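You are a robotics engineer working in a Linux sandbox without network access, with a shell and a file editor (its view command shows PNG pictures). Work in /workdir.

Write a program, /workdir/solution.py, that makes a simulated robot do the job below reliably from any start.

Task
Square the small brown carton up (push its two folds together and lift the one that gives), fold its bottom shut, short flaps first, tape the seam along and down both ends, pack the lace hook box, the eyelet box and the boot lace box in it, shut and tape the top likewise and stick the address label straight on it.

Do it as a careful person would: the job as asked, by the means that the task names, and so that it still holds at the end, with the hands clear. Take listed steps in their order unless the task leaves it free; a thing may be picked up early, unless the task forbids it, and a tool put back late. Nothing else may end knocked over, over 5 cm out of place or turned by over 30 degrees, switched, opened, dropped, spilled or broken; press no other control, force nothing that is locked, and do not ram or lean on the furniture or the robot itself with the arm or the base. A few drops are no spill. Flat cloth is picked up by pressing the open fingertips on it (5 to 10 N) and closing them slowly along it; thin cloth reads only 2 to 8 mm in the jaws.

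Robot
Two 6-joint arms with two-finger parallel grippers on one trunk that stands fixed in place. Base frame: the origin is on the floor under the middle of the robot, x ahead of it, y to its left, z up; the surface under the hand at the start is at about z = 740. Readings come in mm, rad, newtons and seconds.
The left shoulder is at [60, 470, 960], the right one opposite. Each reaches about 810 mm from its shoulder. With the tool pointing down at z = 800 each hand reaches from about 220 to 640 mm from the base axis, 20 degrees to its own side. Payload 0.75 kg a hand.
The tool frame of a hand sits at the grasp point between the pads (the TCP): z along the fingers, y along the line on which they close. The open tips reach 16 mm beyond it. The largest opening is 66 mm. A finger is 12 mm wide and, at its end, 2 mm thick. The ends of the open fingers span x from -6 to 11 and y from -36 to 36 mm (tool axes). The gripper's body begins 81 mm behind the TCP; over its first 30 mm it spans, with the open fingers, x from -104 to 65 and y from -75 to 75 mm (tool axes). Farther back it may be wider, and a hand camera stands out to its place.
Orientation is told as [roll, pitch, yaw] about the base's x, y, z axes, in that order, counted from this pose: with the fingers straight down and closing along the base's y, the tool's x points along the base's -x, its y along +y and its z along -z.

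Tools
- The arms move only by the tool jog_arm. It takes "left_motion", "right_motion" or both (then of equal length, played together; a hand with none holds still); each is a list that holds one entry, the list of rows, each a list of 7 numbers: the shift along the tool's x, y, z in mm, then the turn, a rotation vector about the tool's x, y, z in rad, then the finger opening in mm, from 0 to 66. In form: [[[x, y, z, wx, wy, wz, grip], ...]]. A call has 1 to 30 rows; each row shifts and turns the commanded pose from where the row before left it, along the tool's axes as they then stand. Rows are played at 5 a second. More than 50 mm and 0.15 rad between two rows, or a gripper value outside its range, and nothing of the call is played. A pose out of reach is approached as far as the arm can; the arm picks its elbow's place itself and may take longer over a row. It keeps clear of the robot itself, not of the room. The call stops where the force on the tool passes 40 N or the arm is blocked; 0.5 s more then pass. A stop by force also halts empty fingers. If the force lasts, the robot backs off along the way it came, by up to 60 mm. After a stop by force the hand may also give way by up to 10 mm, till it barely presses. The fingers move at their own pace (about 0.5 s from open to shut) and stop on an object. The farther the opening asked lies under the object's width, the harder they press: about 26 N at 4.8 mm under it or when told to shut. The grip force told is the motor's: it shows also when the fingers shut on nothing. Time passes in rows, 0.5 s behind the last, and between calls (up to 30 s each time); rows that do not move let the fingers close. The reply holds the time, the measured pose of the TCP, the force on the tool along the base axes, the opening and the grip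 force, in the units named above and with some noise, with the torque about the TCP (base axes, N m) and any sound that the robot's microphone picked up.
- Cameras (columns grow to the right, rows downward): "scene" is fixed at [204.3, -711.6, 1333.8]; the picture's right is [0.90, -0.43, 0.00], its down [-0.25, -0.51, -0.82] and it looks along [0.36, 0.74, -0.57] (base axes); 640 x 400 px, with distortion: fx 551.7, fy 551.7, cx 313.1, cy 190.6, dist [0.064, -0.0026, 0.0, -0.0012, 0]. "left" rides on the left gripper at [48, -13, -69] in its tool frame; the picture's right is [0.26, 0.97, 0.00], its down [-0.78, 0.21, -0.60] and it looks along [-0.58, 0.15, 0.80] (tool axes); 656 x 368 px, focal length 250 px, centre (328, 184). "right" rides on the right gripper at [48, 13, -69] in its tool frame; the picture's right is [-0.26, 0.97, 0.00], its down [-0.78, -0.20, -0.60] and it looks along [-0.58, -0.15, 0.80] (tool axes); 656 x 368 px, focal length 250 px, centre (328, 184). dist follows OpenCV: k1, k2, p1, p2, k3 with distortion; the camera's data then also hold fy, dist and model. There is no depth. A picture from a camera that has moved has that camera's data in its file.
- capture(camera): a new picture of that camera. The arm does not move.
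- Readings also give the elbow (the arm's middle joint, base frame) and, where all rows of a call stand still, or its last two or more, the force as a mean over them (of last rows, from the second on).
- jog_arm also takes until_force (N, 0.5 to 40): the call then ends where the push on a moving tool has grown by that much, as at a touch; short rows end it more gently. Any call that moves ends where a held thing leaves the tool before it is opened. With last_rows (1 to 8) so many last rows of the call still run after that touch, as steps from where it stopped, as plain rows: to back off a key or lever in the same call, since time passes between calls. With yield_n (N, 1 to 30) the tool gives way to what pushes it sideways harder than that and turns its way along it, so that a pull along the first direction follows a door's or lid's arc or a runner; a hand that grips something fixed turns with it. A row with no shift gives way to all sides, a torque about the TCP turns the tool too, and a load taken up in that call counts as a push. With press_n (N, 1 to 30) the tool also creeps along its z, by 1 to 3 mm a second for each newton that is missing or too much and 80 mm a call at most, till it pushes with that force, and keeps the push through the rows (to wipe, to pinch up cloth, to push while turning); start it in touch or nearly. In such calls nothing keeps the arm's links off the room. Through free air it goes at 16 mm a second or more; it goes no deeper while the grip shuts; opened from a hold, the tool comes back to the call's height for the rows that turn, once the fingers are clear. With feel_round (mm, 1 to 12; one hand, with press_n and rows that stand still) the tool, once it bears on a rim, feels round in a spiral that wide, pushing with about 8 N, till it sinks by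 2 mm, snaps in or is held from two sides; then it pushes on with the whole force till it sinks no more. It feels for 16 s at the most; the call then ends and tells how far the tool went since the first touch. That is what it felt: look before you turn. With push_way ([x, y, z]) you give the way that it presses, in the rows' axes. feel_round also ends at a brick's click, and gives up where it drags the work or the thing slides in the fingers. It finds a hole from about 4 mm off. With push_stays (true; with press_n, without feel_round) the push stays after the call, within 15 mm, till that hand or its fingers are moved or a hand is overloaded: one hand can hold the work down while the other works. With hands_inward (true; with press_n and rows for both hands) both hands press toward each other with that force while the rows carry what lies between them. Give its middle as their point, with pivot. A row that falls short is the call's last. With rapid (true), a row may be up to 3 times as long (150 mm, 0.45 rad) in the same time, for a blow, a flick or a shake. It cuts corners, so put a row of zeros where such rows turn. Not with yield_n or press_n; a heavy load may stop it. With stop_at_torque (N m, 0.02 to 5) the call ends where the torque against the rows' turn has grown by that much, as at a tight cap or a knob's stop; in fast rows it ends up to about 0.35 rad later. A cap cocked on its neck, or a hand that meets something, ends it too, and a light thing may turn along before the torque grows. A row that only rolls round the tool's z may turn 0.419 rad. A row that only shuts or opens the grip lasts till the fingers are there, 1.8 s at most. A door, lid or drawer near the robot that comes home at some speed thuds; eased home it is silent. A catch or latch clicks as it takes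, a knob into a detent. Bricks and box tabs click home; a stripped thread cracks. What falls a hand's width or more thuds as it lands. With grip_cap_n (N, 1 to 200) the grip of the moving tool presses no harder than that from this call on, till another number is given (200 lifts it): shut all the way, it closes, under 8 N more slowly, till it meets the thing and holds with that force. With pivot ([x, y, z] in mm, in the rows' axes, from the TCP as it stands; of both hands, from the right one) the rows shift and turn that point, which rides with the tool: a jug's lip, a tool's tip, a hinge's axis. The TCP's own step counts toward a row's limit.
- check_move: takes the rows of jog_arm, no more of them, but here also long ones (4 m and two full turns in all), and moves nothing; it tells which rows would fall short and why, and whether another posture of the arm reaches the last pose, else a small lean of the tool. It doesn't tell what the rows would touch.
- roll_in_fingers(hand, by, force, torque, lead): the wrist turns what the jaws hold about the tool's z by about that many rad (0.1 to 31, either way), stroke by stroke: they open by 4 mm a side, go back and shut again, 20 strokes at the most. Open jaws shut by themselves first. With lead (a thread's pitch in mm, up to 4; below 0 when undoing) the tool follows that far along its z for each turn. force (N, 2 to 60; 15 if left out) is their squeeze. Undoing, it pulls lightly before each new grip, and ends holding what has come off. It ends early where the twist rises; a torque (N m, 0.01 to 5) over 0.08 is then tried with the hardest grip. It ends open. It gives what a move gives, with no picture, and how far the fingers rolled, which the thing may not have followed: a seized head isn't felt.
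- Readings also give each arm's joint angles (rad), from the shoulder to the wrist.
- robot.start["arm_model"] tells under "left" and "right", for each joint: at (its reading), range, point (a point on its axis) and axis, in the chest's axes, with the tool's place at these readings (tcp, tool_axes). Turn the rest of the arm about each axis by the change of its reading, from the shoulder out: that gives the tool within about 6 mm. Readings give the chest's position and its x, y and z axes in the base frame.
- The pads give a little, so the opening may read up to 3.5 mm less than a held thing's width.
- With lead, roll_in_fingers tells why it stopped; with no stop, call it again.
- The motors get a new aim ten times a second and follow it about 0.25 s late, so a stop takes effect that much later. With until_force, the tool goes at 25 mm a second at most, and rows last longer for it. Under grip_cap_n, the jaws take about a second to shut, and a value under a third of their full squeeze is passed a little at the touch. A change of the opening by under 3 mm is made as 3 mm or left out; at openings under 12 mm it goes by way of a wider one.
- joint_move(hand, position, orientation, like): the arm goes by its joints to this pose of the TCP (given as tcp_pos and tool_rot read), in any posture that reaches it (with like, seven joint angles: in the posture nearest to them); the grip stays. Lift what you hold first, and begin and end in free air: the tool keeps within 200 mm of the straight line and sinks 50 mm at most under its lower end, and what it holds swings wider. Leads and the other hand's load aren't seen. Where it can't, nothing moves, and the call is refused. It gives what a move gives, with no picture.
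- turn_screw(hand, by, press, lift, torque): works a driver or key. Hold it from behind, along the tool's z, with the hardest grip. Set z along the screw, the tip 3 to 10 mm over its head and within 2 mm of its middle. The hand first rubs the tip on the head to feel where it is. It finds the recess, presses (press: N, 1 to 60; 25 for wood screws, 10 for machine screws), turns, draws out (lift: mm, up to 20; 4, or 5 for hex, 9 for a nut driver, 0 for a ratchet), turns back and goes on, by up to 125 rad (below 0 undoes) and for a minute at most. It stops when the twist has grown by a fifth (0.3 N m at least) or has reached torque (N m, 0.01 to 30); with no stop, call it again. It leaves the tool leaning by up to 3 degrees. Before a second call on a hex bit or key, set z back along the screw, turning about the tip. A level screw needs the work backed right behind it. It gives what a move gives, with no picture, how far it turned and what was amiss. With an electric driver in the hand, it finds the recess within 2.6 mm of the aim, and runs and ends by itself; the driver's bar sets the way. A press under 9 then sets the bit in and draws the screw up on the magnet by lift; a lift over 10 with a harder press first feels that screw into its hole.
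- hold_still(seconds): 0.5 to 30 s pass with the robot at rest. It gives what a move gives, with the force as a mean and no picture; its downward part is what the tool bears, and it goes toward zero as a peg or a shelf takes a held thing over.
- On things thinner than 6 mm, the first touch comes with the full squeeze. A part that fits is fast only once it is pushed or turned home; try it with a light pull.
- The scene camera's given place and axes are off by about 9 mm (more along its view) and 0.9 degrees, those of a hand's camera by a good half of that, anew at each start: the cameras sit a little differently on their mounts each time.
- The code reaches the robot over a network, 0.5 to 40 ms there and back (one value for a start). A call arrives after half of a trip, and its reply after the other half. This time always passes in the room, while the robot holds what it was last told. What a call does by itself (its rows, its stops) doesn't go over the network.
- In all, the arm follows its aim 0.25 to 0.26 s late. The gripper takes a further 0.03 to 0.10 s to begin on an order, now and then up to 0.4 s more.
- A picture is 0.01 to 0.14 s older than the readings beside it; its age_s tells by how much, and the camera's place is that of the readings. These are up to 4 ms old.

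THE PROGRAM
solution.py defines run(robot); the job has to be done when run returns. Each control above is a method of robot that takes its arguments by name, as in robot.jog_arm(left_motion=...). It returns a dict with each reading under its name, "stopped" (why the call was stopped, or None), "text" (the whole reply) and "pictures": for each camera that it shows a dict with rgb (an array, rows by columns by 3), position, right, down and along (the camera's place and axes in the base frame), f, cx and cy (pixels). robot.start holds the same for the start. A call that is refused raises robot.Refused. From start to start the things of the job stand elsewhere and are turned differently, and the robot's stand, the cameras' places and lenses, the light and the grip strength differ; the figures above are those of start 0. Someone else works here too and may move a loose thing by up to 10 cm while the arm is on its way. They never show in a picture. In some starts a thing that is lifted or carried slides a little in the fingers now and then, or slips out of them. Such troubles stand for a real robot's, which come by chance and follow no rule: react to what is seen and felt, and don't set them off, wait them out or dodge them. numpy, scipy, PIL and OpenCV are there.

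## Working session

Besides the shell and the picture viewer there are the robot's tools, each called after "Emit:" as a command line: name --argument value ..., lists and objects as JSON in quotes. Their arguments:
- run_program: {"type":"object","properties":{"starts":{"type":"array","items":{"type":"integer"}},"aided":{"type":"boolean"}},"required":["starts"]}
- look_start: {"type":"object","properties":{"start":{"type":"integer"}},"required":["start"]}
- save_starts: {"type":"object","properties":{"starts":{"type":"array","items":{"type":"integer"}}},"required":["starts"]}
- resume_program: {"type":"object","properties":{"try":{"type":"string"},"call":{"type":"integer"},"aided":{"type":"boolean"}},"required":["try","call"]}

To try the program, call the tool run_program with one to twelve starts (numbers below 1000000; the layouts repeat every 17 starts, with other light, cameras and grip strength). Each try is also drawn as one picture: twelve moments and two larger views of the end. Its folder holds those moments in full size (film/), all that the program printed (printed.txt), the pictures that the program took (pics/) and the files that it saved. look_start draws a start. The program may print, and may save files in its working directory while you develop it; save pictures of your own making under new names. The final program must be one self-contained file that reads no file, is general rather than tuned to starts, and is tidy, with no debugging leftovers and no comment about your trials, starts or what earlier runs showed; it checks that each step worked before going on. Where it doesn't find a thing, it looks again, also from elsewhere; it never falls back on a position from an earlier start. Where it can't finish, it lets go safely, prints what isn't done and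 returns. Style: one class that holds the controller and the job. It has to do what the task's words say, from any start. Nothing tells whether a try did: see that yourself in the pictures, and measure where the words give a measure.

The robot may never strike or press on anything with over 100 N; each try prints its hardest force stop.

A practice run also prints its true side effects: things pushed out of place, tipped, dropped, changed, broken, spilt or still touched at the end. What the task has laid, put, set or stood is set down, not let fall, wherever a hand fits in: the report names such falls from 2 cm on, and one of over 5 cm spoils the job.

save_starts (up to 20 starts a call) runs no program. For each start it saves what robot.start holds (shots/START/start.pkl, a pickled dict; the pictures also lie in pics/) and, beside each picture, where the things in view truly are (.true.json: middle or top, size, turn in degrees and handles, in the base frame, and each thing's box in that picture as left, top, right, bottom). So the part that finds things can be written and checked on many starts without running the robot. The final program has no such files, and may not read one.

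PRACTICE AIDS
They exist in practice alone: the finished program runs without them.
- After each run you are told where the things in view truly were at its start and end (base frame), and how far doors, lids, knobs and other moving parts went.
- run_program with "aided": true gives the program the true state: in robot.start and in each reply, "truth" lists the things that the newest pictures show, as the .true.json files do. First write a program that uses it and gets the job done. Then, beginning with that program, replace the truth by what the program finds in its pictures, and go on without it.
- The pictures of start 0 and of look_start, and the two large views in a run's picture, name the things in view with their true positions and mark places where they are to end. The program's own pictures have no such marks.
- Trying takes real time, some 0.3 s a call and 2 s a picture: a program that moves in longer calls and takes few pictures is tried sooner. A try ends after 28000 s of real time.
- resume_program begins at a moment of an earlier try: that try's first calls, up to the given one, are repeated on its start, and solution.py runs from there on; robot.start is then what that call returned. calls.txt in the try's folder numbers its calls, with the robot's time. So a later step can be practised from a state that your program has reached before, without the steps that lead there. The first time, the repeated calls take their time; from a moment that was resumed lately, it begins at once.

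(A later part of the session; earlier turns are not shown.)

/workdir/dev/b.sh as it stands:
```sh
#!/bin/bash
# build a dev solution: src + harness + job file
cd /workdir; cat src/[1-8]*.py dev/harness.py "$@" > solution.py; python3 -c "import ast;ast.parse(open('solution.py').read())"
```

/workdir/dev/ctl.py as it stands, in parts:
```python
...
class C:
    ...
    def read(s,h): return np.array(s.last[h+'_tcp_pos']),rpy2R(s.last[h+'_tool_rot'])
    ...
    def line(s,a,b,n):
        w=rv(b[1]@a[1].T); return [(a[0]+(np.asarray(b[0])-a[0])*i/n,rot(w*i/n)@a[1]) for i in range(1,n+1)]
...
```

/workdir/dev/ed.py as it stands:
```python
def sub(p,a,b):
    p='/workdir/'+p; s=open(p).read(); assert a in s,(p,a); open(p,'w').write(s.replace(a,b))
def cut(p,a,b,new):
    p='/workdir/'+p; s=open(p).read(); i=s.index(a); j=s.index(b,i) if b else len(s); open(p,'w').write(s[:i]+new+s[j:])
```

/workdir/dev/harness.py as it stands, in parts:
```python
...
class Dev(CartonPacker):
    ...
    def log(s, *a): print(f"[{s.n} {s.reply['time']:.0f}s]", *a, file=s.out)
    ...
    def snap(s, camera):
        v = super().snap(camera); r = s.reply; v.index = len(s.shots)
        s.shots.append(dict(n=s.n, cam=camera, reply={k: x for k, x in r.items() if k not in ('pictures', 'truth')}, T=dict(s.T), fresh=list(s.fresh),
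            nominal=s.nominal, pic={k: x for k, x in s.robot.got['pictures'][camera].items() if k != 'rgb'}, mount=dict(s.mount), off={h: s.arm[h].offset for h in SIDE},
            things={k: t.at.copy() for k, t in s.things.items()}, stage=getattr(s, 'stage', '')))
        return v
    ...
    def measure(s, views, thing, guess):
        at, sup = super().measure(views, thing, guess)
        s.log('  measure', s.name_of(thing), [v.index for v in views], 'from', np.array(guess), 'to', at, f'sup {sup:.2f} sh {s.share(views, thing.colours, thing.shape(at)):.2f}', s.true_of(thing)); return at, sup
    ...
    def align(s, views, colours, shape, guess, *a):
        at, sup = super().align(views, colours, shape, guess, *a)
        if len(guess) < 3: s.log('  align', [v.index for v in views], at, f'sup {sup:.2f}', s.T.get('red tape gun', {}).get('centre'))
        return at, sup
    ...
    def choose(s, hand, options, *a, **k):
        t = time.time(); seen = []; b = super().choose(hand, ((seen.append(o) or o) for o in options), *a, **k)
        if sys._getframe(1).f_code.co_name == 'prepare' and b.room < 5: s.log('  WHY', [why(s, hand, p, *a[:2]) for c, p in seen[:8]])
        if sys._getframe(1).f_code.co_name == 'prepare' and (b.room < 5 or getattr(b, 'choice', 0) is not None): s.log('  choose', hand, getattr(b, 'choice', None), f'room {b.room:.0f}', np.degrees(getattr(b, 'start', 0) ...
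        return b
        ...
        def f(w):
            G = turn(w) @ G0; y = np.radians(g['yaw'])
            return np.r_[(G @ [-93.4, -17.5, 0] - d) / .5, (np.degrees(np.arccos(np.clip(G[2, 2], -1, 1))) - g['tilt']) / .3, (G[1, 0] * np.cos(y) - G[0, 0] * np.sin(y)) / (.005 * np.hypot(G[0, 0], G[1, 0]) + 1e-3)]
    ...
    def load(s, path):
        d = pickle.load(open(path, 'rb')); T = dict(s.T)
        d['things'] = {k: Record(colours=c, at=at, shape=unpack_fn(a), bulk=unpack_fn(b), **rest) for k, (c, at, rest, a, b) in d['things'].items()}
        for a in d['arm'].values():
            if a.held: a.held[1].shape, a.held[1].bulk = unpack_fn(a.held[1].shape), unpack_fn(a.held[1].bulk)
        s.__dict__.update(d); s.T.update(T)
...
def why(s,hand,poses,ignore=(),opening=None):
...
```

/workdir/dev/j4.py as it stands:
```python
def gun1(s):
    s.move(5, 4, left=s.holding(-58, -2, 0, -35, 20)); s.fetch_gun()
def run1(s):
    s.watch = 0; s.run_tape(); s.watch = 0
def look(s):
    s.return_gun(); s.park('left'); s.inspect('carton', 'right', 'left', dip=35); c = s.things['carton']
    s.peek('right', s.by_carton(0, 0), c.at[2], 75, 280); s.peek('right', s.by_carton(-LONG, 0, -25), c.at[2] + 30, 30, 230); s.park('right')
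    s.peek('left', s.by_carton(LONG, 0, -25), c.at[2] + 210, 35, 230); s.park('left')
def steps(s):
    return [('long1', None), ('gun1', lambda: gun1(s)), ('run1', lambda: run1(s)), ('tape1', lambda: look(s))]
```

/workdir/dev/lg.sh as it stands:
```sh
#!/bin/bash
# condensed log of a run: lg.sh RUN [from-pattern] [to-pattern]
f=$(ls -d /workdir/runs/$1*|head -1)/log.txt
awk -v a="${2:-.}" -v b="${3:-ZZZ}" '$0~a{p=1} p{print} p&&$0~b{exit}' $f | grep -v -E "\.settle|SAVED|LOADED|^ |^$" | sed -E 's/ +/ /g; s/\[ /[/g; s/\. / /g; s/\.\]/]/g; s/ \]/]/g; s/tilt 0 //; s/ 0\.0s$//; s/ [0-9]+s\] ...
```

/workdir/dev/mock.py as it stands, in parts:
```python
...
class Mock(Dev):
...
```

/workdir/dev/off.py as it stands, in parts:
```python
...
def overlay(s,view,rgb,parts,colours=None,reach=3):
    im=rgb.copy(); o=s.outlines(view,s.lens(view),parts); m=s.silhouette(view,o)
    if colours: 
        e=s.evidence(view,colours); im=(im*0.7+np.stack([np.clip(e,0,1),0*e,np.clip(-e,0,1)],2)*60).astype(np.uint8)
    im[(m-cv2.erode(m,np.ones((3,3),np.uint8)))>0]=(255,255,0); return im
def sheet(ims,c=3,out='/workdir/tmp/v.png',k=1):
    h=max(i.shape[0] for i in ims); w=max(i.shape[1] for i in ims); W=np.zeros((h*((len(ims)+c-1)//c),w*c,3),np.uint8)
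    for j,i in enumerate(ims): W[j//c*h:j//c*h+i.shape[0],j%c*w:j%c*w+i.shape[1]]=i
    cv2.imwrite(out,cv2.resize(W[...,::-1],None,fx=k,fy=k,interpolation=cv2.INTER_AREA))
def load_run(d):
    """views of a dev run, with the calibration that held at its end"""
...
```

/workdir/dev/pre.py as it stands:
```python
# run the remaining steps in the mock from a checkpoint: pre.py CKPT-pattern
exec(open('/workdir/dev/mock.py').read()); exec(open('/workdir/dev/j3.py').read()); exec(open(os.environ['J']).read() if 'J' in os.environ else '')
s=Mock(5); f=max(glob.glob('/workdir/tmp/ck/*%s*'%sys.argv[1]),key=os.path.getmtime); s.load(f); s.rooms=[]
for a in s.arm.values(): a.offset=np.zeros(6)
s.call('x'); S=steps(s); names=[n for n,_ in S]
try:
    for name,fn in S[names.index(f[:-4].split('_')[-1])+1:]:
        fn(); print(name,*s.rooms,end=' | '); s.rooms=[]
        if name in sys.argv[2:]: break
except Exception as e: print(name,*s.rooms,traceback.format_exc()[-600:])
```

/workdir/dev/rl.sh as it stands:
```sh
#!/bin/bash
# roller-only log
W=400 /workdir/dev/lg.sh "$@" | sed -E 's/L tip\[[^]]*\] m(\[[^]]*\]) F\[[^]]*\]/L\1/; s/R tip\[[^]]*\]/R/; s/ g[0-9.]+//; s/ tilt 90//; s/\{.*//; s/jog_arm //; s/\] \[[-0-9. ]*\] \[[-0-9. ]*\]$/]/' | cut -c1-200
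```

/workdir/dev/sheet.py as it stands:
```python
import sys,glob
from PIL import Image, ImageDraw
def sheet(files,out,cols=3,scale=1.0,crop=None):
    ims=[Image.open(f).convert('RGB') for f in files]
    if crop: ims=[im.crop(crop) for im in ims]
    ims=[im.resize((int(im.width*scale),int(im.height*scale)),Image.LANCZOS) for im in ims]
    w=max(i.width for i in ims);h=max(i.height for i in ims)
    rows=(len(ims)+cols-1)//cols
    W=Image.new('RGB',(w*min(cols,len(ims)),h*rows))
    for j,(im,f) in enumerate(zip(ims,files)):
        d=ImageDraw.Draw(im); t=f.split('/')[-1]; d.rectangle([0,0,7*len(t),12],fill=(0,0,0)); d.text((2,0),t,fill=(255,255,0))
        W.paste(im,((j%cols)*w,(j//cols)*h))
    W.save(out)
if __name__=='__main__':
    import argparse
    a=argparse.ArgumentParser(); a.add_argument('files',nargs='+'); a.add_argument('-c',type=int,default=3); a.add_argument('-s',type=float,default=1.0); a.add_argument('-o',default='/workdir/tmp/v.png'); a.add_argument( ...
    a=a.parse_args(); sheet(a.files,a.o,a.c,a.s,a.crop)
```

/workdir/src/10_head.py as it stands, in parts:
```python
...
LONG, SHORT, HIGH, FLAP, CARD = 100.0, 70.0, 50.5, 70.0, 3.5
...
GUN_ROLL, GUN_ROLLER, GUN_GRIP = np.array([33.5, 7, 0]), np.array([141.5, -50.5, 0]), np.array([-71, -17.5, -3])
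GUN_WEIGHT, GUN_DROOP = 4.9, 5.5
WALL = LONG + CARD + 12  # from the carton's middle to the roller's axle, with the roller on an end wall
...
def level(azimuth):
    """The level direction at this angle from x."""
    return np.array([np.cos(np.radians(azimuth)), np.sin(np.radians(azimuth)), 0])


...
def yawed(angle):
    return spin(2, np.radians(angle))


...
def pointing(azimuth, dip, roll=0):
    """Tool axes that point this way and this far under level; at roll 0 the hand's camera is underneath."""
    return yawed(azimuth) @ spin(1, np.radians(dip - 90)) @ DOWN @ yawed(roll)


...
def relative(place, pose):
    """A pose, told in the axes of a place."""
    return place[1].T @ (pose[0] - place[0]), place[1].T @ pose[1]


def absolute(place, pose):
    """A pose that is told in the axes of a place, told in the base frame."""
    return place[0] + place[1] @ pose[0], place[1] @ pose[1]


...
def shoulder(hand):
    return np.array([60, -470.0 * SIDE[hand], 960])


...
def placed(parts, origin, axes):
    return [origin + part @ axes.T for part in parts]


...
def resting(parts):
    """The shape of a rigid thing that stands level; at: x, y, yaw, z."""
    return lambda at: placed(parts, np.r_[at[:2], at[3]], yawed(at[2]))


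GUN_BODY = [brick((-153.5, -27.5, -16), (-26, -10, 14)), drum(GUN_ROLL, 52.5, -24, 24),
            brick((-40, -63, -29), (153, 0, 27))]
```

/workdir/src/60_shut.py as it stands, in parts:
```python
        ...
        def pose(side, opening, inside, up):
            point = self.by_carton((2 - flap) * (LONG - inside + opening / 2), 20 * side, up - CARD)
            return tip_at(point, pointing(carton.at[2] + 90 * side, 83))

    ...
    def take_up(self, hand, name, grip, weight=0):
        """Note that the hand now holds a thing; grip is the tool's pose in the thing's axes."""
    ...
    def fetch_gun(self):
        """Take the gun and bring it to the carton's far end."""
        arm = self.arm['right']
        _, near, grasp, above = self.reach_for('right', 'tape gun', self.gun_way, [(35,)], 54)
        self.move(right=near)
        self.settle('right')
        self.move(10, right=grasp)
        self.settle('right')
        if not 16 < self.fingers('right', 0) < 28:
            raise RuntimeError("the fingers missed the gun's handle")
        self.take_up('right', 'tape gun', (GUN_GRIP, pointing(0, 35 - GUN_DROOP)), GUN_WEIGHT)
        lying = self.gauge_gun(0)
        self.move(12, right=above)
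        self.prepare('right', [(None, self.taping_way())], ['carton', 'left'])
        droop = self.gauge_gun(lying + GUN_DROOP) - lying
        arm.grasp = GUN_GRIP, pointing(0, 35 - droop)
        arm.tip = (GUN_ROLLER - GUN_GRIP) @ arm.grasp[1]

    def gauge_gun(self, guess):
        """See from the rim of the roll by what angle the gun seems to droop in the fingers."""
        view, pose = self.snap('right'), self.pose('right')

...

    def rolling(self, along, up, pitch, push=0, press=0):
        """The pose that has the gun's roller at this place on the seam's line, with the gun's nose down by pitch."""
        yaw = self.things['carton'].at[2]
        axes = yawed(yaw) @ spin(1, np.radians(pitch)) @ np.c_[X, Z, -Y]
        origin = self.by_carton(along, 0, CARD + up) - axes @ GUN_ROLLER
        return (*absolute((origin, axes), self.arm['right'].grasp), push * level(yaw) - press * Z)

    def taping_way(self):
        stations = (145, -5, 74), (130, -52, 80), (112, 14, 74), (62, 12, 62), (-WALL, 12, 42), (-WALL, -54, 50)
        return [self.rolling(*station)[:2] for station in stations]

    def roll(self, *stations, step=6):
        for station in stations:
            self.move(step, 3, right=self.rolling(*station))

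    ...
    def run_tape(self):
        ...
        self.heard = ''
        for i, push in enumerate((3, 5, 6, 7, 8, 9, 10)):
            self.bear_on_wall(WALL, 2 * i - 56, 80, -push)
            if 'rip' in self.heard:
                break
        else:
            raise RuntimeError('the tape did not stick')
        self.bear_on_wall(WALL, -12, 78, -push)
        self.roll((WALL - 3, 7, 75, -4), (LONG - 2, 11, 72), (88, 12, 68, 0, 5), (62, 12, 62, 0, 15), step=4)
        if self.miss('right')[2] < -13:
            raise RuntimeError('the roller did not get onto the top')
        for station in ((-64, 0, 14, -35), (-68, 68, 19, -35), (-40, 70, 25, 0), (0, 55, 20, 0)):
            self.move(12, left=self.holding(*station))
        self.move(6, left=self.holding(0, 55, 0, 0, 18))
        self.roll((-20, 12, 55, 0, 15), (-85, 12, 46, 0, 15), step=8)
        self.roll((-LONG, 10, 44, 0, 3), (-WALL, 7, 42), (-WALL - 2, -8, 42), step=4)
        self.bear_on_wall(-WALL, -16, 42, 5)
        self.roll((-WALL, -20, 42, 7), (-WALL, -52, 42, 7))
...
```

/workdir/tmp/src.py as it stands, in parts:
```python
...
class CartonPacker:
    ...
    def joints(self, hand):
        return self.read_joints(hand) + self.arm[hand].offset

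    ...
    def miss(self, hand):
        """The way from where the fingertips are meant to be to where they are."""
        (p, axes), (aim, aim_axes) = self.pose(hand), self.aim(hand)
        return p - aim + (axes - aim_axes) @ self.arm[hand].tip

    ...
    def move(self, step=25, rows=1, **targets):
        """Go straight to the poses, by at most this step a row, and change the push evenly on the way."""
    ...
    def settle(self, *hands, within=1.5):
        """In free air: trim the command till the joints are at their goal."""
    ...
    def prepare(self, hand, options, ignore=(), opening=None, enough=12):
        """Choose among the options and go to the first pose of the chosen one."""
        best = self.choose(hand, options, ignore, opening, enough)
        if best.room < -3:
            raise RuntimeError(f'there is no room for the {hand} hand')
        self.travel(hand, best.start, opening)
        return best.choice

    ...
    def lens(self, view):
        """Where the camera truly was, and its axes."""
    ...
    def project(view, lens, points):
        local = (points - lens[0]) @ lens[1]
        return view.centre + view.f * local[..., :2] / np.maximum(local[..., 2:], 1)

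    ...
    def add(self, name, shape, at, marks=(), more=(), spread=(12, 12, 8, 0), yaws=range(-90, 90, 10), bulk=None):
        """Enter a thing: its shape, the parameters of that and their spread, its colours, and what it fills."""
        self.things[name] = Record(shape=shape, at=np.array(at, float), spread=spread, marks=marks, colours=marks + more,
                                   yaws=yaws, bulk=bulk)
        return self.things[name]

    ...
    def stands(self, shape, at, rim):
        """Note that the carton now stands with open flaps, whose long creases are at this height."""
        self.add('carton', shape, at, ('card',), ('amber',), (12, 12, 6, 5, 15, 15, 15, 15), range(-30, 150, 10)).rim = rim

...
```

Emit:
resume_program --try "076_start5" --call 288 --aided true

```text
start 5: the program ran to its end; ended at 626 s after 12 calls; force stops 0; side effects: findings back bottom is still touched; findings front bottom is still touched; tape gun is still touched; picture: runs/078_start5/film.png
truly, at the start (base frame, mm): small brown carton middle [405.0, -157.0, 742.0], turned -93.0 degrees; lace hook box middle [316.0, 203.0, 766.0], turned -86.0 degrees; small brown carton inside top [361.0, -155.0, 813.0], turned -93.0 degrees; eyelet box middle [321.0, 117.0, 765.0], turned -86.0 degrees; boot lace box middle [327.0, 33.0, 764.0], turned -86.0 degrees; address label middle [461.0, 171.0, 815.0], turned -101.0 degrees; small brown carton back wall middle [398.0, -297.0, 751.0], turned to 178.0 degrees (shut 90.0, open 0.0); small brown carton left wall middle [407.0, -127.0, 748.0], turned to 2.0 degrees (shut 90.0, open 0.0); small brown carton left bottom flap middle [325.0, -122.0, 748.0], turned to 0.0 degrees (shut 90.0, open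 0.0); small brown carton front bottom flap middle [319.0, -152.0, 742.0], turned to 0.0 degrees (shut 90.0, open 0.0); small brown carton back bottom flap middle [312.0, -292.0, 751.0], turned to 0.0 degrees (shut 90.0, open 0.0); small brown carton right wall middle [396.0, -327.0, 744.0], turned to 2.0 degrees (shut 90.0, open 0.0); small brown carton right bottom flap middle [314.0, -322.0, 744.0], turned to -0.0 degrees (shut 90.0, open 0.0); small brown carton left top flap middle [489.0, -131.0, 748.0], turned to 0.0 degrees (shut 90.0, open 0.0); small brown carton front top flap middle [492.0, -162.0, 742.0], turned to 0.0 degrees (shut 90.0, open 0.0); small brown carton back top flap middle [484.0, -301.0, 751.0], turned to 0.0 degrees (shut 90.0, open 0.0)
truly, at the end (base frame, mm): lace hook box middle [316.0, 203.0, 766.0], turned -86.0 degrees; small brown carton inside top [373.0, -183.0, 906.0], turned -147.0 degrees; eyelet box middle [321.0, 117.0, 765.0], turned -86.0 degrees; small brown carton right bottom flap middle [316.0, -222.0, 907.0], turned to 92.1 degrees (shut 90.0, open 0.0); small brown carton front bottom flap middle [353.0, -153.0, 912.0], turned to 90.4 degrees (shut 90.0, open 0.0); small brown carton back bottom flap middle [388.0, -217.0, 912.0], turned to 90.4 degrees (shut 90.0, open 0.0); small brown carton right wall middle [285.0, -241.0, 861.0], turned to 87.5 degrees (shut 90.0, open 0.0); red tape gun middle [473.0, -547.0, 769.0], turned -11.0 degrees; small brown carton back wall middle [407.0, -247.0, 861.0], turned to 92.5 degrees (shut 90.0, open 0.0); small brown carton right top flap middle [285.0, -241.0, 779.0], turned to -0.0 degrees (shut 90.0, open 0.0); small brown carton back top flap middle [407.0, -246.0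, 775.0], turned to 0.6 degrees (shut 90.0, open 0.0); orange t-shirt middle [407.0, -897.0, 784.0], its own corners (two of the hem, then the upper outer ends) [[501.0, -889.0, 744.0], [396.0, -917.0, 742.0], [487.0, -768.0, 752.0], [476.0, -957.0, 741.0]], the middle of its top edge [296.0, -865.0, 744.0], 12% lying open; goods board middle [321.0, 119.0, 744.0], turned -86.0 degrees; carton leaflet middle [741.0, -184.0, 873.0], turned -81.0 degrees
truly, parts that move: small brown carton back wall turns from 90 (shut) to 0 (open) degrees: 178 at the start, 92.5 to 178 on the way, 92.5 at the end; small brown carton left wall turns from 90 (shut) to 0 (open) degrees: 2 at the start, 2 to 2 on the way, 2 at the end; small brown carton left bottom flap turns from 90 (shut) to 0 (open) degrees: 0 at the start, 0 to 0 on the way, 0 at the end; small brown carton front bottom flap turns from 90 (shut) to 0 (open) degrees: 0 at the start, 0 to 90.4 on the way, 90.4 at the end; small brown carton back bottom flap turns from 90 (shut) to 0 (open) degrees: 0 at the start, 0 to 90.4 on the way, 90.4 at the end; small brown carton right wall turns from 90 (shut) to 0 (open) degrees: 2 at the start, 2 to 87.5 on the way, 87.5 at the end; small brown carton right bottom flap turns from 90 (shut) to 0 (open) degrees: -0 at the start, -0 to 92.1 on the way, 92.1 at the end; small brown carton left top flap turns from 90 (shut) to 0 (open) degrees: 0 at the start, 0 to 0 on the way, 0 at the end
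EXC raise RuntimeError('the gun does not sit right in the fingers')
RuntimeError: the gun does not sit right in the fingers
```

```bash
cd /workdir; dev/rl.sh 078 align "return_gun"; grep -E "SAVED|EXC|Error" runs/078*/log.txt; cat dev/ls.sh; ls runs/078*/pics | tail -7
```

```text
[300] align [1] [0.2] sup 0.08 [473.0, -547.0, 769.0]
[300] EXC Traceback (most recent call last):
RuntimeError: the gun does not sit right in the fingers
[300] END real 24
[300 626s] EXC Traceback (most recent call last):
    raise RuntimeError('the gun does not sit right in the fingers')
RuntimeError: the gun does not sit right in the fingers
#!/bin/bash
# last N pictures matching PATTERN of the newest run
cd /workdir; rm -f tmp/v.png; d=$(ls -dt runs/*|head -1); p=$1; n=$2; shift; shift; python3 dev/sheet.py $(ls $d/pics/*.png | grep -E "$p" | tail -$n) "$@"
342_right.json
342_right.png
349_right.json
349_right.png
```

```bash
cd /workdir; cat > dev/g1.py <<'EOF'
exec(open('/workdir/dev/off.py').read())
s,V=load_run(glob.glob('/workdir/runs/%s*'%sys.argv[1])[0]); v=V[int(sys.argv[2])]; s.reply=v.shot['reply']; pose=s.pose('right')
shape=lambda at:placed(GUN_BODY[1:2],*absolute(pose,relative((GUN_GRIP,pointing(0,35-at[0])),(np.zeros(3),np.eye(3)))))
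for g in (-3,0,3): print(s.align([v],('amber','red'),shape,[g],[4],(25,10,4)))
sheet([overlay(s,v,v.rgb,shape([0])),overlay(s,v,v.rgb,shape([0]),('amber','red'))],2)
EOF
python3 dev/g1.py 078 1
```

```text
(array([0.]), np.float64(0.08196721311475409))
(array([0.1]), np.float64(0.08064516129032258))
(array([0.2]), np.float64(0.07692307692307693))
```

View /workdir/tmp/v.png

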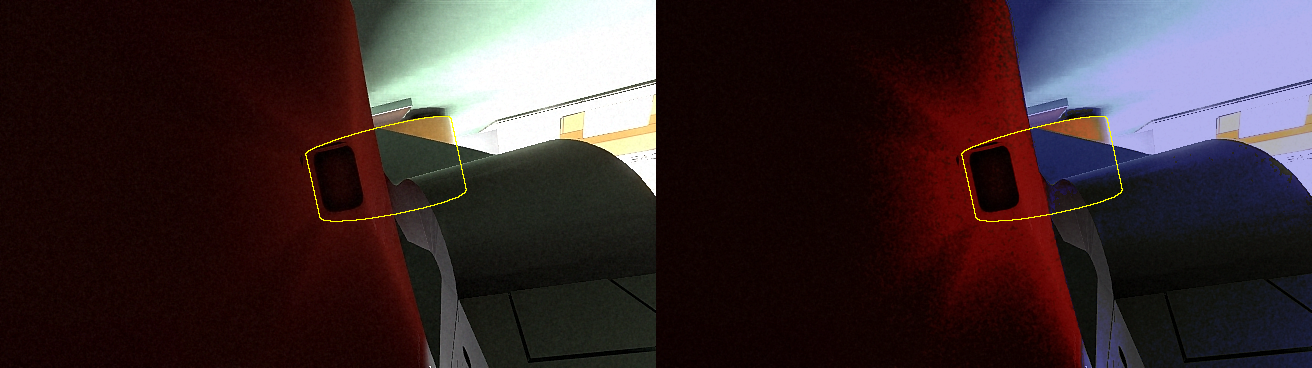

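```bash
cd /workdir; cat > dev/g3.py <<'EOF'
exec(open('/workdir/dev/off.py').read())
s,V=load_run(glob.glob('/workdir/runs/077*')[0]); V=[v for v in V if v.camera=='scene']; ims=[]
for v in (V[0],V[1]):
    s.reply=v.shot['reply']; pose=s.pose('right')
    parts=placed(GUN_BODY,*absolute(pose,relative((GUN_GRIP,pointing(0,35-5.5)),(np.zeros(3),np.eye(3)))))
    ims+=[v.rgb[:260,170:470],overlay(s,v,v.rgb,parts)[:260,170:470]]
sheet(ims[:2],2,k=2.4)
EOF
python3 dev/g3.py
```

```text
(no output)
```

View /workdir/tmp/v.png

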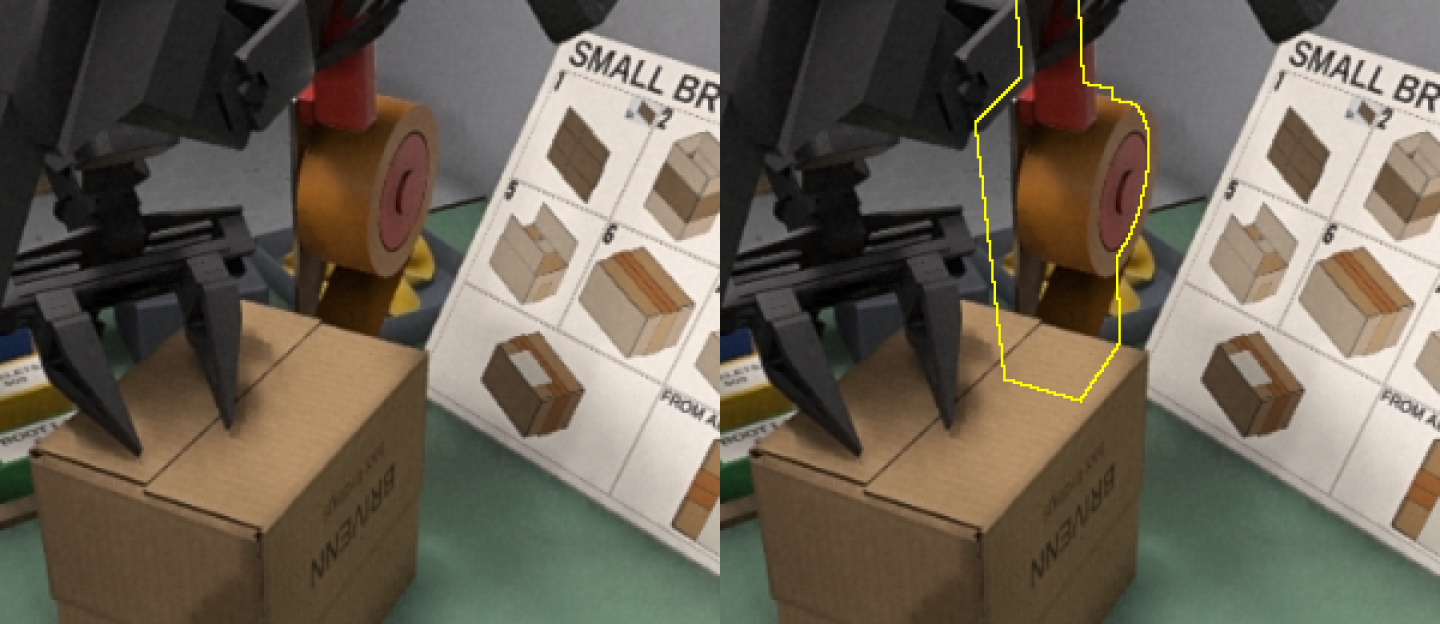

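```bash
cd /workdir; cat > dev/g3.py <<'EOF'
exec(open('/workdir/dev/off.py').read())
s,V=load_run(glob.glob('/workdir/runs/077*')[0]); V=[v for v in V if v.camera=='scene']; ims=[]
for v in V[:24:4]:
    s.reply=v.shot['reply']; pose=s.pose('right'); c=v.shot['things']['carton']
    place=lambda at: absolute(pose,relative((GUN_GRIP+[at[1],0,0],pointing(0,35-at[0])),(np.zeros(3),np.eye(3))))
    shape=lambda at: placed(GUN_BODY[:2],*place(at))
    th=Record(colours=('amber','red','cloth','card'),shape=shape,spread=(3,6))
    out=[]
    for g in ([5.5,0],[9,8],[2,-8]):
        at,sup=s.measure([v],th,g); p,R=place(at); r=p+R@GUN_ROLLER-np.r_[c[:2],914.5]
        out.append((at.round(1),round(sup,2),(r@yawed(c[2])).round(1)))
    print(v.shot['n'],*out)
    ims+=[overlay(s,v,v.rgb,shape(at),th.colours)[:260,170:470]]
sheet(ims[:3],3,k=1.5)
import pickle
for i in range(0,17,2): print(pickle.load(open(f'/workdir/shots/{i}/start.pkl','rb'))['pictures']['scene']['position'],end=' ')
EOF
python3 dev/g3.py; dev/rl.sh 077 exp | grep -oE "^\[[0-9]+\]|ROLLER\[[^]]*\]" | paste -sd' ' | cut -c1-600
```

```text
308 (array([ 2.9, -0.3]), np.float64(0.32), array([130.9,  -2.5, -53.8])) (array([ 2.9, -1.5]), np.float64(0.32), array([131.2,  -2.5, -55. ])) (array([ 3. , -1.9]), np.float64(0.32), array([131.2,  -2.2, -55.4]))
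316 (array([ 2.8, -0.4]), np.float64(0.32), array([121.1,  -2.5, -53.1])) (array([ 2.7, -1.2]), np.float64(0.34), array([121.3,  -2.7, -54. ])) (array([ 2.8, -0.3]), np.float64(0.32), array([121.1,  -2.5, -53. ]))
324 (array([ 2.9, -1.2]), np.float64(0.34), array([117.5,  -2.5, -40.7])) (array([ 2.9, -1. ]), np.float64(0.34), array([117.4,  -2.3, -40.6])) (array([ 2.9, -0.6]), np.float64(0.34), array([117.4,  -2.4, -40.2]))
332 (array([ 2.8, -0. ]), np.float64(0.34), array([116.3,  -4.1, -51. ])) (array([ 2.8, -0.4]), np.float64(0.34), array([116.4,  -4.1, -51.4])) (array([ 2.8, -0.9]), np.float64(0.34), array([116.4,  -3.9, -51.9]))
340 (array([2.3, 1.6]), np.float64(0.32), array([112. ,  -6.9, -49.2])) (array([2.3, 1.2]), np.float64(0.32), array([112.1,  -6.7, -49.6])) (array([2.3, 1.1]), np.float64(0.32), array([112.1,  -6.7, -49.7]))
348 (array([2. , 2.2]), np.float64(0.38), array([108.9,  -9.4, -36.2])) (array([1.9, 2.6]), np.float64(0.36), array([108.9,  -9.7, -35.8])) (array([2. , 1.5]), np.float64(0.41), array([109.1,  -9.2, -36.9]))
[ 204.3 -711.6 1333.8] [ -455.7 -1410.1  2299.1] [ 276.2 -729.4 1465.6] [ -434.4 -1530.8  2261.1] [ 293.9 -709.4 1402.3] [  -8.8  309.4 1536.2] [ 144.8 -766.6 1314.9] [ 336.   534.7 1420.4] [ 201.2 -833.9 1384.2] [302] [303] ROLLER[143.8 3 -1.5] [304] ROLLER[125.7 9.7 -52.3] [309] ROLLER[125.2 9.7 -52.6] [311] ROLLER[126.3 8.4 -39.8] [313] ROLLER[123.4 9.3 -51.5] [315] ROLLER[120.7 8.3 -52.7] [317] ROLLER[120.9 9 -38.7] [319] ROLLER[120.6 8.7 -51.5] [321] ROLLER[116.2 9.2 -51.5] [323] ROLLER[117.7 8 -38.8] [325] ROLLER[118 7.7 -52.7] [327] ROLLER[116.9 7.8 -50.9] [329] ROLLER[115.1 7.1 -37.9] [331] ROLLER[116.3 7.7 -50.8] [333] ROLLER[116.8 7.7 -50.2] [335] ROLLER[115.5 7 -37.3] [337] ROLLER[115.3 7.6 -51.1] [339] ROLLER[116 6.9 -50.4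] [341] ROLLER[118.1 6.1 -37.7] [343] ROLLER[115.5 6.1 -49.4] [345] [
```

View /workdir/tmp/v.png

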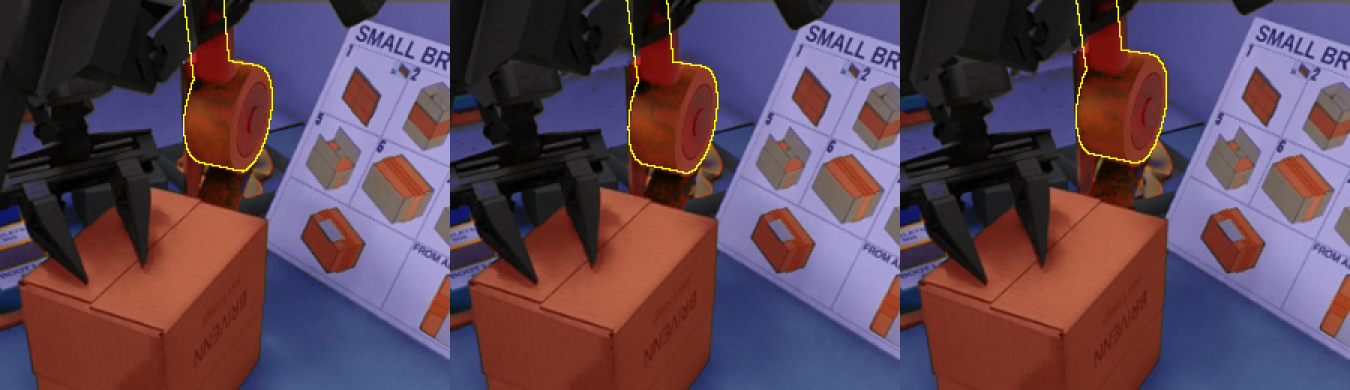

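```bash
cd /workdir; python3 - <<'EOF'
exec(open('/workdir/dev/ed.py').read())
cut('src/60_shut.py',"        lying = self.gauge_gun(0)","    def rolling(self",'''        arm.tip = (GUN_ROLLER - GUN_GRIP) @ arm.grasp[1]
        self.move(12, right=above)
        self.prepare('right', [(None, self.taping_way())], ['carton', 'left'])

''')
sub('src/60_shut.py',"""        self.roll((WALL - 3, 7, 75, -4), (LONG - 2, 11, 72), (88, 12, 68, 0, 5), (62, 12, 62, 0, 15), step=4)
""","""        for up in range(4, 36, 4):
            self.roll((WALL - 12, up, 75), step=4)
            if up >= 8 and self.miss('right') @ level(self.things['carton'].at[2]) < 4:
                break
        self.roll((90, max(up, 12), 70), (84, 12, 67, 0, 6), (62, 12, 62, 0, 15), step=4)
""")
EOF
dev/b.sh dev/j3.py dev/j4.py;J=/workdir/dev/j4.py python3 dev/pre.py long1
```

```text
gun1 | run1 | tape1 | 
```

Emit:
resume_program --try "076_start5" --call 288 --aided true

```text
start 5: the program ran to its end; ended at 680 s after 38 calls; force stops 0; side effects: findings front bottom is still touched; tape gun is still touched; picture: runs/079_start5/film.png
truly, at the start (base frame, mm): small brown carton middle [405.0, -157.0, 742.0], turned -93.0 degrees; lace hook box middle [316.0, 203.0, 766.0], turned -86.0 degrees; small brown carton inside top [361.0, -155.0, 813.0], turned -93.0 degrees; eyelet box middle [321.0, 117.0, 765.0], turned -86.0 degrees; boot lace box middle [327.0, 33.0, 764.0], turned -86.0 degrees; address label middle [461.0, 171.0, 815.0], turned -101.0 degrees; small brown carton back wall middle [398.0, -297.0, 751.0], turned to 178.0 degrees (shut 90.0, open 0.0); small brown carton left wall middle [407.0, -127.0, 748.0], turned to 2.0 degrees (shut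 90.0, open 0.0); small brown carton left bottom flap middle [325.0, -122.0, 748.0], turned to 0.0 degrees (shut 90.0, open 0.0); small brown carton front bottom flap middle [319.0, -152.0, 742.0], turned to 0.0 degrees (shut 90.0, open 0.0); small brown carton back bottom flap middle [312.0, -292.0, 751.0], turned to 0.0 degrees (shut 90.0, open 0.0); small brown carton right wall middle [396.0, -327.0, 744.0], turned to 2.0 degrees (shut 90.0, open 0.0); small brown carton right bottom flap middle [314.0, -322.0, 744.0], turned to -0.0 degrees (shut 90.0, open 0.0); small brown carton left top flap middle [489.0, -131.0, 748.0], turned to 0.0 degrees (shut 90.0, open 0.0); small brown carton front top flap middle [492.0, -162.0, 742.0], turned to 0.0 degrees (shut 90.0, open 0.0); small brown carton back top flap middle [484.0, -301.0, 751.0], turned to 0.0 degrees (shut 90.0, open 0.0)
truly, at the end (base frame, mm): small brown carton middle [299.0, -142.0, 861.0], turned -143.0 degrees; lace hook box middle [316.0, 203.0, 766.0], turned -86.0 degrees; small brown carton inside top [343.0, -199.0, 906.0], turned -143.0 degrees; eyelet box middle [321.0, 117.0, 765.0], turned -86.0 degrees; boot lace box middle [327.0, 33.0, 764.0], turned -86.0 degrees; address label middle [461.0, 171.0, 815.0], turned -101.0 degrees; small brown carton front bottom flap middle [321.0, -170.0, 912.0], turned to 89.7 degrees (shut 90.0, open 0.0); small brown carton right bottom flap middle [288.0, -242.0, 907.0], turned to 92.1 degrees (shut 90.0, open 0.0); red tape gun middle [194.0, -303.0, 1058.0], turned 34.0 degrees; small brown carton back bottom flap middle [359.0, -231.0, 912.0], turned to 90.3 degrees (shut 90.0, open 0.0); small brown carton right wall middle [259.0,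 -263.0, 861.0], turned to 87.4 degrees (shut 90.0, open 0.0); small brown carton left wall middle [421.0, -139.0, 861.0], turned to 87.4 degrees (shut 90.0, open 0.0); small brown carton back wall middle [381.0, -260.0, 861.0], turned to 92.6 degrees (shut 90.0, open 0.0); small brown carton right top flap middle [259.0, -262.0, 779.0], turned to -0.0 degrees (shut 90.0, open 0.0); small brown carton back top flap middle [381.0, -260.0, 775.0], turned to 0.2 degrees (shut 90.0, open 0.0); goods board middle [321.0, 119.0, 744.0], turned -86.0 degrees
truly, parts that move: small brown carton back wall turns from 90 (shut) to 0 (open) degrees: 178 at the start, 92.5 to 178 on the way, 92.6 at the end; small brown carton left wall turns from 90 (shut) to 0 (open) degrees: 2 at the start, 2 to 87.4 on the way, 87.4 at the end; small brown carton left bottom flap turns from 90 (shut) to 0 (open) degrees: 0 at the start, 0 to 0 on the way, 0 at the end; small brown carton front bottom flap turns from 90 (shut) to 0 (open) degrees: 0 at the start, 0 to 90.4 on the way, 89.7 at the end; small brown carton back bottom flap turns from 90 (shut) to 0 (open) degrees: 0 at the start, 0 to 90.4 on the way, 90.3 at the end; small brown carton right wall turns from 90 (shut) to 0 (open) degrees: 2 at the start, 2 to 87.5 on the way, 87.4 at the end; small brown carton right bottom flap turns from 90 (shut) to 0 (open) degrees: -0 at the start, -0 to 92.1 on the way, 92.1 at the end; small brown carton left top flap turns from 90 (shut) to 0 (open) degrees: 0 at the start, 0 to 0 on the way, 0 at the end
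EXC lay
    raise RuntimeError(f'the {hand} arm cannot reach its place')
RuntimeError: the right arm cannot reach its place
```

```bash
cd /workdir; dev/rl.sh 079 "run1" "set_down" | cut -c1-170; grep -E "SAVED|EXC|Error" runs/079*/log.txt; dev/ls.sh . 6 -c 3 -s 0.8
```

```text
[302] ===== run1
[303] .run_tape:1365 L[0 3.2 2.1] R m[-1.4 -0.3 0.9] F[2 1 3] w21.7 ROLLER[128.1 3.2 -53.7] turned[-0.2 0.5 0.3] axle[1.2 -0.3] 
[307] .run_tape:1369 L[0 3.2 2.1] R m[-0.2 -0.3 -2] F[24 15 4] w21.7 ROLLER[115.9 2.9 -56.6] turned[-0.3 0.5 0.4] axle[0.9 -0.8] 
[308] .run_tape:1369 L[0.1 3.2 2.1] R m[-2.2 -2.5 -3] F[4 3 -11] w21.8 ROLLER[116.6 2.1 -55.9] turned[0.3 0.6 1.5] axle[-0 -1] 
[309] .run_tape:1369 L[0.1 3.2 2.1] R m[-4.1 -4.6 -3.1] F[24 15 3] w22.0 ROLLER[115 1.9 -54.1] turned[1.1 0.6 2.4] axle[-0.9 -1] TRUE [369.5 -184.8 861] -147.0 W 87.5 
[310] .run_tape:1369 L[0 3.2 2.2] R m[-5.1 -5.4 -3.6] F[24 15 3] w22.4 ROLLER[114.4 2.4 -53.6] turned[1.1 0.6 4.1] axle[-1.2 -1] TRUE [369.5 -185.8 862] -147.0 W 87.5 
[311] .run_tape:1369 L[0.1 3.3 2.9] R m[-5.1 -3.4 -3.2] F[25 15 3] w22.6 ROLLER[115 -0.1 -52] turned[1.1 0.6 5.5] axle[-2.2 -1.2] TRUE [367.6 -185.1 863] -146.0 W 87.5 
[312] !! [heard: rip]
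[312] .run_tape:1369 L[0.5 3.3 2.6] R m[-7.5 -4.5 -4.2] F[25 14 2] w22.6 ROLLER[114.6 -0.3 -50.8] turned[0.1 0.6 5.3] axle[-1.7 -1.1] TRUE [359.6 -190.1 862] -146.0 W 87.
[313] !! [heard: rip, rip]
[313] .run_tape:1374 L[0.4 3.4 2.3] R m[-11.3 -7.6 -6.1] F[14 9 -3] w22.5 ROLLER[114.3 -1.1 -17.1] turned[1.1 0.5 5.3] axle[-3 -1.2] TRUE [348.6 -197.1 861] -146.0 W 87.5
[314] .run_tape:1376 L[0.2 3.3 2.2] R m[4 1.7 1.9] F[16 9 6] w22.5 ROLLER[104.1 -1.2 8.3] turned[-0.2 0.6 4.7] axle[0 -0.9] 
[315] .run_tape:1376 L[-1.2 2.7 2.2] R m[2.7 1.5 2.6] F[-5 -3 -12] w21.9 ROLLER[94 -0.9 11.3] turned[0.5 0.4 2.2] axle[-0.8 -0.9] 
[316] .run_tape:1379 L[-15.2 -2.5 2.2] R m[7.2 5 0.1] F[18 12 2] w21.8 ROLLER[85.9 0.1 13.5] turned[0.7 0.5 2] axle[-0.5 -1] 
[317] .run_tape:1379 L[-18.8 -3.4 2.3] R m[5.6 3.3 -1.5] F[16 12 5] w22.5 ROLLER[88.7 1.3 15.2] turned[2.6 0.6 5.2] axle[-2.4 -1.9] 
[318] .run_tape:1379 L[-44.4 -11.7 1.7] R m[5.8 7.4 -0.9] F[19 18 9] w22.7 ROLLER[69.3 3.3 18] turned[1.5 0.6 5.3] axle[-1.2 -2] 
[319] !! [heard: rip]
[319] .run_tape:1383 L[-6.4 -1.6 -6.1] R m[0.2 -4.8 -6.8] F[8 6 7] w22.5 ROLLER[66.1 -3.2 10.9] turned[2.2 0.9 5.2] axle[-5.7 -1.9] TRUE [342.7 -204.1 861] -143.0 W 87.5 
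[320] .run_tape:1383 L[-0.7 -0.6 -0] R m[-0.3 -5.1 -6.9] F[7 5 7] w22.5 ROLLER[64.9 -4 10.8] turned[2.7 0.7 4.9] axle[-6.2 -2] TRUE [341.7 -204.1 861] -143.0 W 87.5 
[321] .run_tape:1383 L[-2.9 0.4 0.5] R m[-0.4 -5.3 -6.8] F[6 4 6] w22.5 ROLLER[64.9 -4 10.8] turned[2.7 0.7 4.9] axle[-6.2 -2] 
[322] .run_tape:1383 L[-0.4 0.4 -0.7] R m[-0.5 -5.4 -6.9] F[6 5 7] w22.5 ROLLER[64.9 -4 10.8] turned[2.7 0.7 4.9] axle[-6.2 -2] 
[323] .run_tape:1384 L[0.5 1.2 2.4] R m[-1 -5.5 -7.1] F[7 5 6] w22.5 ROLLER[64.7 -5.6 10.7] turned[1.2 0.5 5] axle[-4.9 -1.1] TRUE [341.7 -204.1 861] -143.0 W 87.5 
[324] !! [heard: rip, rip, rip]
[324] .run_tape:1385 L[0.3 1 2.3] R m[-2.7 -6.4 -9.4] F[6 5 9] w22.5 ROLLER[-20.4 -1.8 10.3] turned[1.4 0.6 5] axle[-4.6 -1.1] TRUE [340.7 -202.1 861] -143.0 W 87.5 
[325] !! [heard: rip, rip]
[325] .run_tape:1385 L[0.3 1 2.2] R m[-3.8 -7.6 -13] F[6 4 9] w22.5 ROLLER[-85.6 -0.9 12] turned[2 0.4 5.9] axle[-5.5 -2] TRUE [339.7 -201.1 861] -143.0 W 87.5 
[326] .run_tape:1386 L[0.3 1 2.3] R m[-2.3 -0.7 -3.5] F[5 1 3] w21.7 ROLLER[-110.7 4 9.1] turned[0.5 0.2 0.8] axle[-4 -1] 
[326] EXC Traceback (most recent call last):
RuntimeError: the right arm cannot reach its place
[326] END real 114
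[302 640s] SAVED /workdir/tmp/ck/640.5_3302_-1116_gun1 call 302
[326 680s] EXC Traceback (most recent call last):
    raise RuntimeError(f'the {hand} arm cannot reach its place')
RuntimeError: the right arm cannot reach its place
```

View /workdir/tmp/v.png

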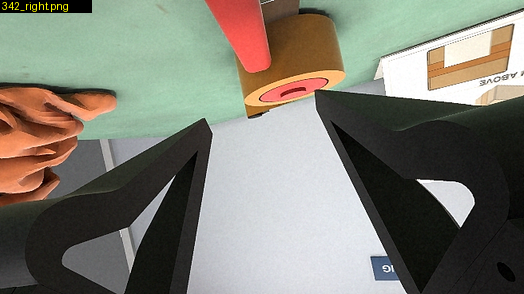

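```bash
cd /workdir; cat > dev/g4.py <<'EOF'
exec(open('/workdir/dev/off.py').read())
ims=[]
for r,i in (('076',0),('075',0)):
    s,V=load_run(glob.glob('/workdir/runs/%s*'%r)[0]); v=V[i]; at=v.shot['things']['tape gun']; at=s.measure([v],Record(colours=('red','amber','cloth'),shape=resting(GUN_BODY[:2]),spread=(12,12,8,0)),at)[0]
    gx,gy=np.meshgrid(np.arange(-60,190,.25),np.arange(70,-90,-.25))
    P=np.stack([gx,gy,0*gx+(24 if r=='076' else -26)],2)@yawed(at[2]).T+np.r_[at[:2],769]; px=s.project(v,s.lens(v),P).astype(np.float32)
    im=cv2.remap(v.rgb,px[...,0],px[...,1],cv2.INTER_CUBIC); f=lambda x,y:(int((x+60)*4),int((70-y)*4))
    cv2.circle(im,f(141.5,-50.5),48,(255,255,0)); cv2.circle(im,f(33.5,7),210,(255,255,0))
    for p,c in ((80,(0,255,255)),(75,(255,0,255))):
        n=level(p-180)[:2]; t=level(p-90)[:2]; a=GUN_ROLLER[:2]+12*n; cv2.line(im,f(*(a+20*t)),f(*(a-52*t)),c)
    ims.append(im); print(s.lens(v)[0],at)
sheet(ims,2,k=0.75)
EOF
python3 dev/g4.py
```

```text
[ 376.3 -526.3 1079.6] [ 478.7 -544.6   -8.2  769. ]
[ 376.3 -526.3 1079.6] [ 478.7 -544.6   -8.2  769. ]
```

View /workdir/tmp/v.png

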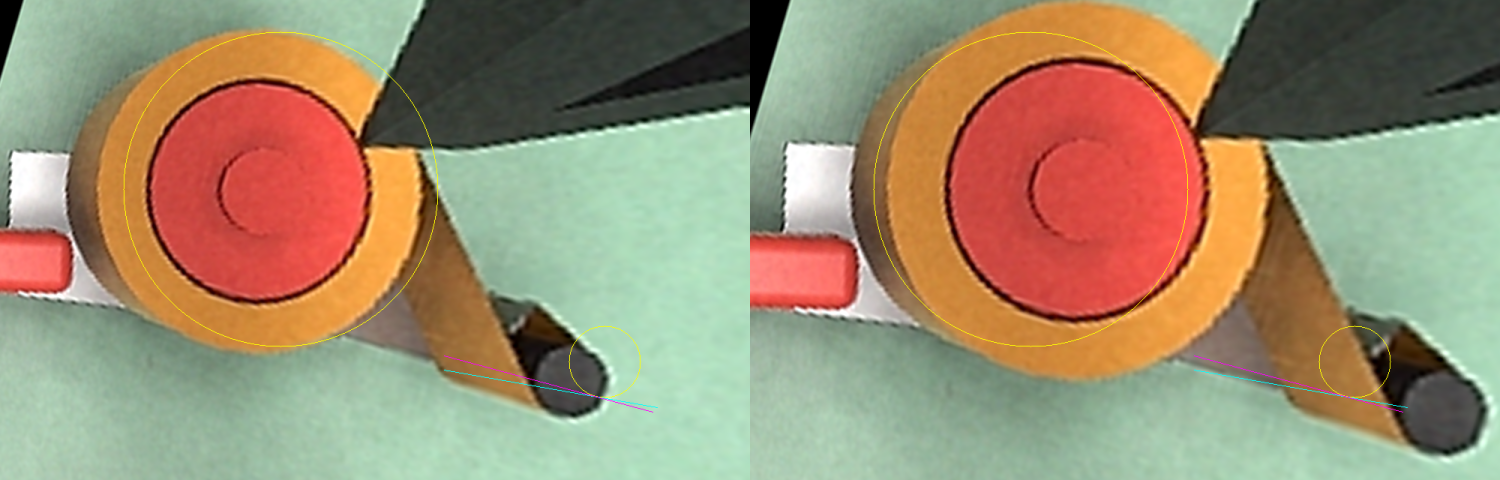

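```bash
cd /workdir; cat > dev/r4.py <<'EOF'
exec(open('/workdir/dev/mock.py').read())
s=Mock(5); s.things={}; s.add('tape gun',resting(GUN_BODY[:2]),(470,-540,0,769),('red',),bulk=resting(GUN_BODY)); s.take_up('right','tape gun',(GUN_GRIP,pointing(0,35-GUN_DROOP)),GUN_WEIGHT)
def margins(x,y,yaw,rim,shape,far=86,near=42):
    s.stands(shape,(x,y,yaw,90,90,90,90,90),rim)
    F=[s.rolling(*a)[:2] for a in ((WALL+10,-52,far),(WALL,-10,far),(WALL-6,8,far-6))]; N=[s.rolling(*a)[:2] for a in ((-WALL,10,near),(-WALL-3,-54,near),(-WALL,-55,near+12),(-WALL-20,-55,55),(-WALL-20,45,55))]
    st=lambda P:[np.linalg.norm(p-200*R[:,2]-shoulder('right')) for p,R in P]
    way=F+[s.rolling(62,12,62)[:2],s.rolling(-20,12,55)[:2]]+N
    b=s.choose('right',[(None,way[3:])],('carton','left'))
    return max(st(F)),min(st(N)),b.room,why(s,'right',way[3:],('carton','left'))
if __name__=='__main__':
  for rim,shape,spots in ((911,upturned_carton,[(366,-183,34),(351,-193,34),(336,-203,34),(366,-200,34),(366,-220,34),(366,-220,38),(366,-200,44),(366,-200,52),(380,-220,44)]),(843.5,upright_carton,[(362,-180,52),(350,-195,52),(362,-200,52),(362,-200,60),(362,-220,60),(380,-220,52),(380,-220,65)])):
    for sp in spots:
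        m=margins(*sp,rim,shape); print(rim,sp,'far %.0f near %.0f room %.0f %s'%m)
EOF
python3 dev/r4.py
```

```text
911 (366, -183, 34) far 631 near 188 room 20 self/s20@14/23
911 (351, -193, 34) far 616 near 186 room 9 self/s20@14/23
911 (336, -203, 34) far 601 near 186 room -inf joint4@11/23
911 (366, -200, 34) far 624 near 190 room 11 self/s20@14/23
911 (366, -220, 34) far 616 near 193 room 4 self/s20@14/23
911 (366, -220, 38) far 620 near 204 room 9 self/s20@14/23
911 (366, -200, 44) far 635 near 217 room 28 self/s20@14/23
911 (366, -200, 52) far 642 near 251 room 48 self/s26@22/23
911 (380, -220, 44) far 637 near 231 room 40 self/s20@14/23
843.5 (362, -180, 52) far 618 near 196 room 31 self/s26@14/22
843.5 (350, -195, 52) far 601 near 194 room 18 self/s26@14/22
843.5 (362, -200, 52) far 607 near 204 room 27 self/s26@14/22
843.5 (362, -200, 60) far 613 near 251 room 32 table#0/s142@15/22
843.5 (362, -220, 60) far 603 near 260 room 32 table#0/s142@15/22
843.5 (380, -220, 52) far 611 near 226 room 32 table#0/s142@15/22
843.5 (380, -220, 65) far 618 near 304 room 32 table#0/s142@15/22
```

```bash
cd /workdir; cat > dev/j5.py <<'EOF'
def exp(s):
    s.watch = 0
    s.move(12, right=s.rolling(WALL + 12, -56, 79)); s.settle('right'); s.heard = ''
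    for d in range(-3, 31, 3):
        s.move(3, 2, right=s.rolling(WALL - d, -56, 80 + d / 5)); s.snap('scene'); s.log('   d', d, 'stretch', np.degrees(s.joints('right')[2]).round())
        if 'rip' in s.heard: break
    s.roll((WALL - d, -35, 80 + d / 5 - 1)); s.roll((WALL - d, -12, 80 + d / 5 - 3))
def steps(s):
    return [('gun1', None), ('exp', lambda: exp(s))]
EOF
dev/b.sh dev/j3.py dev/j5.py
```

```text
(no output)
```

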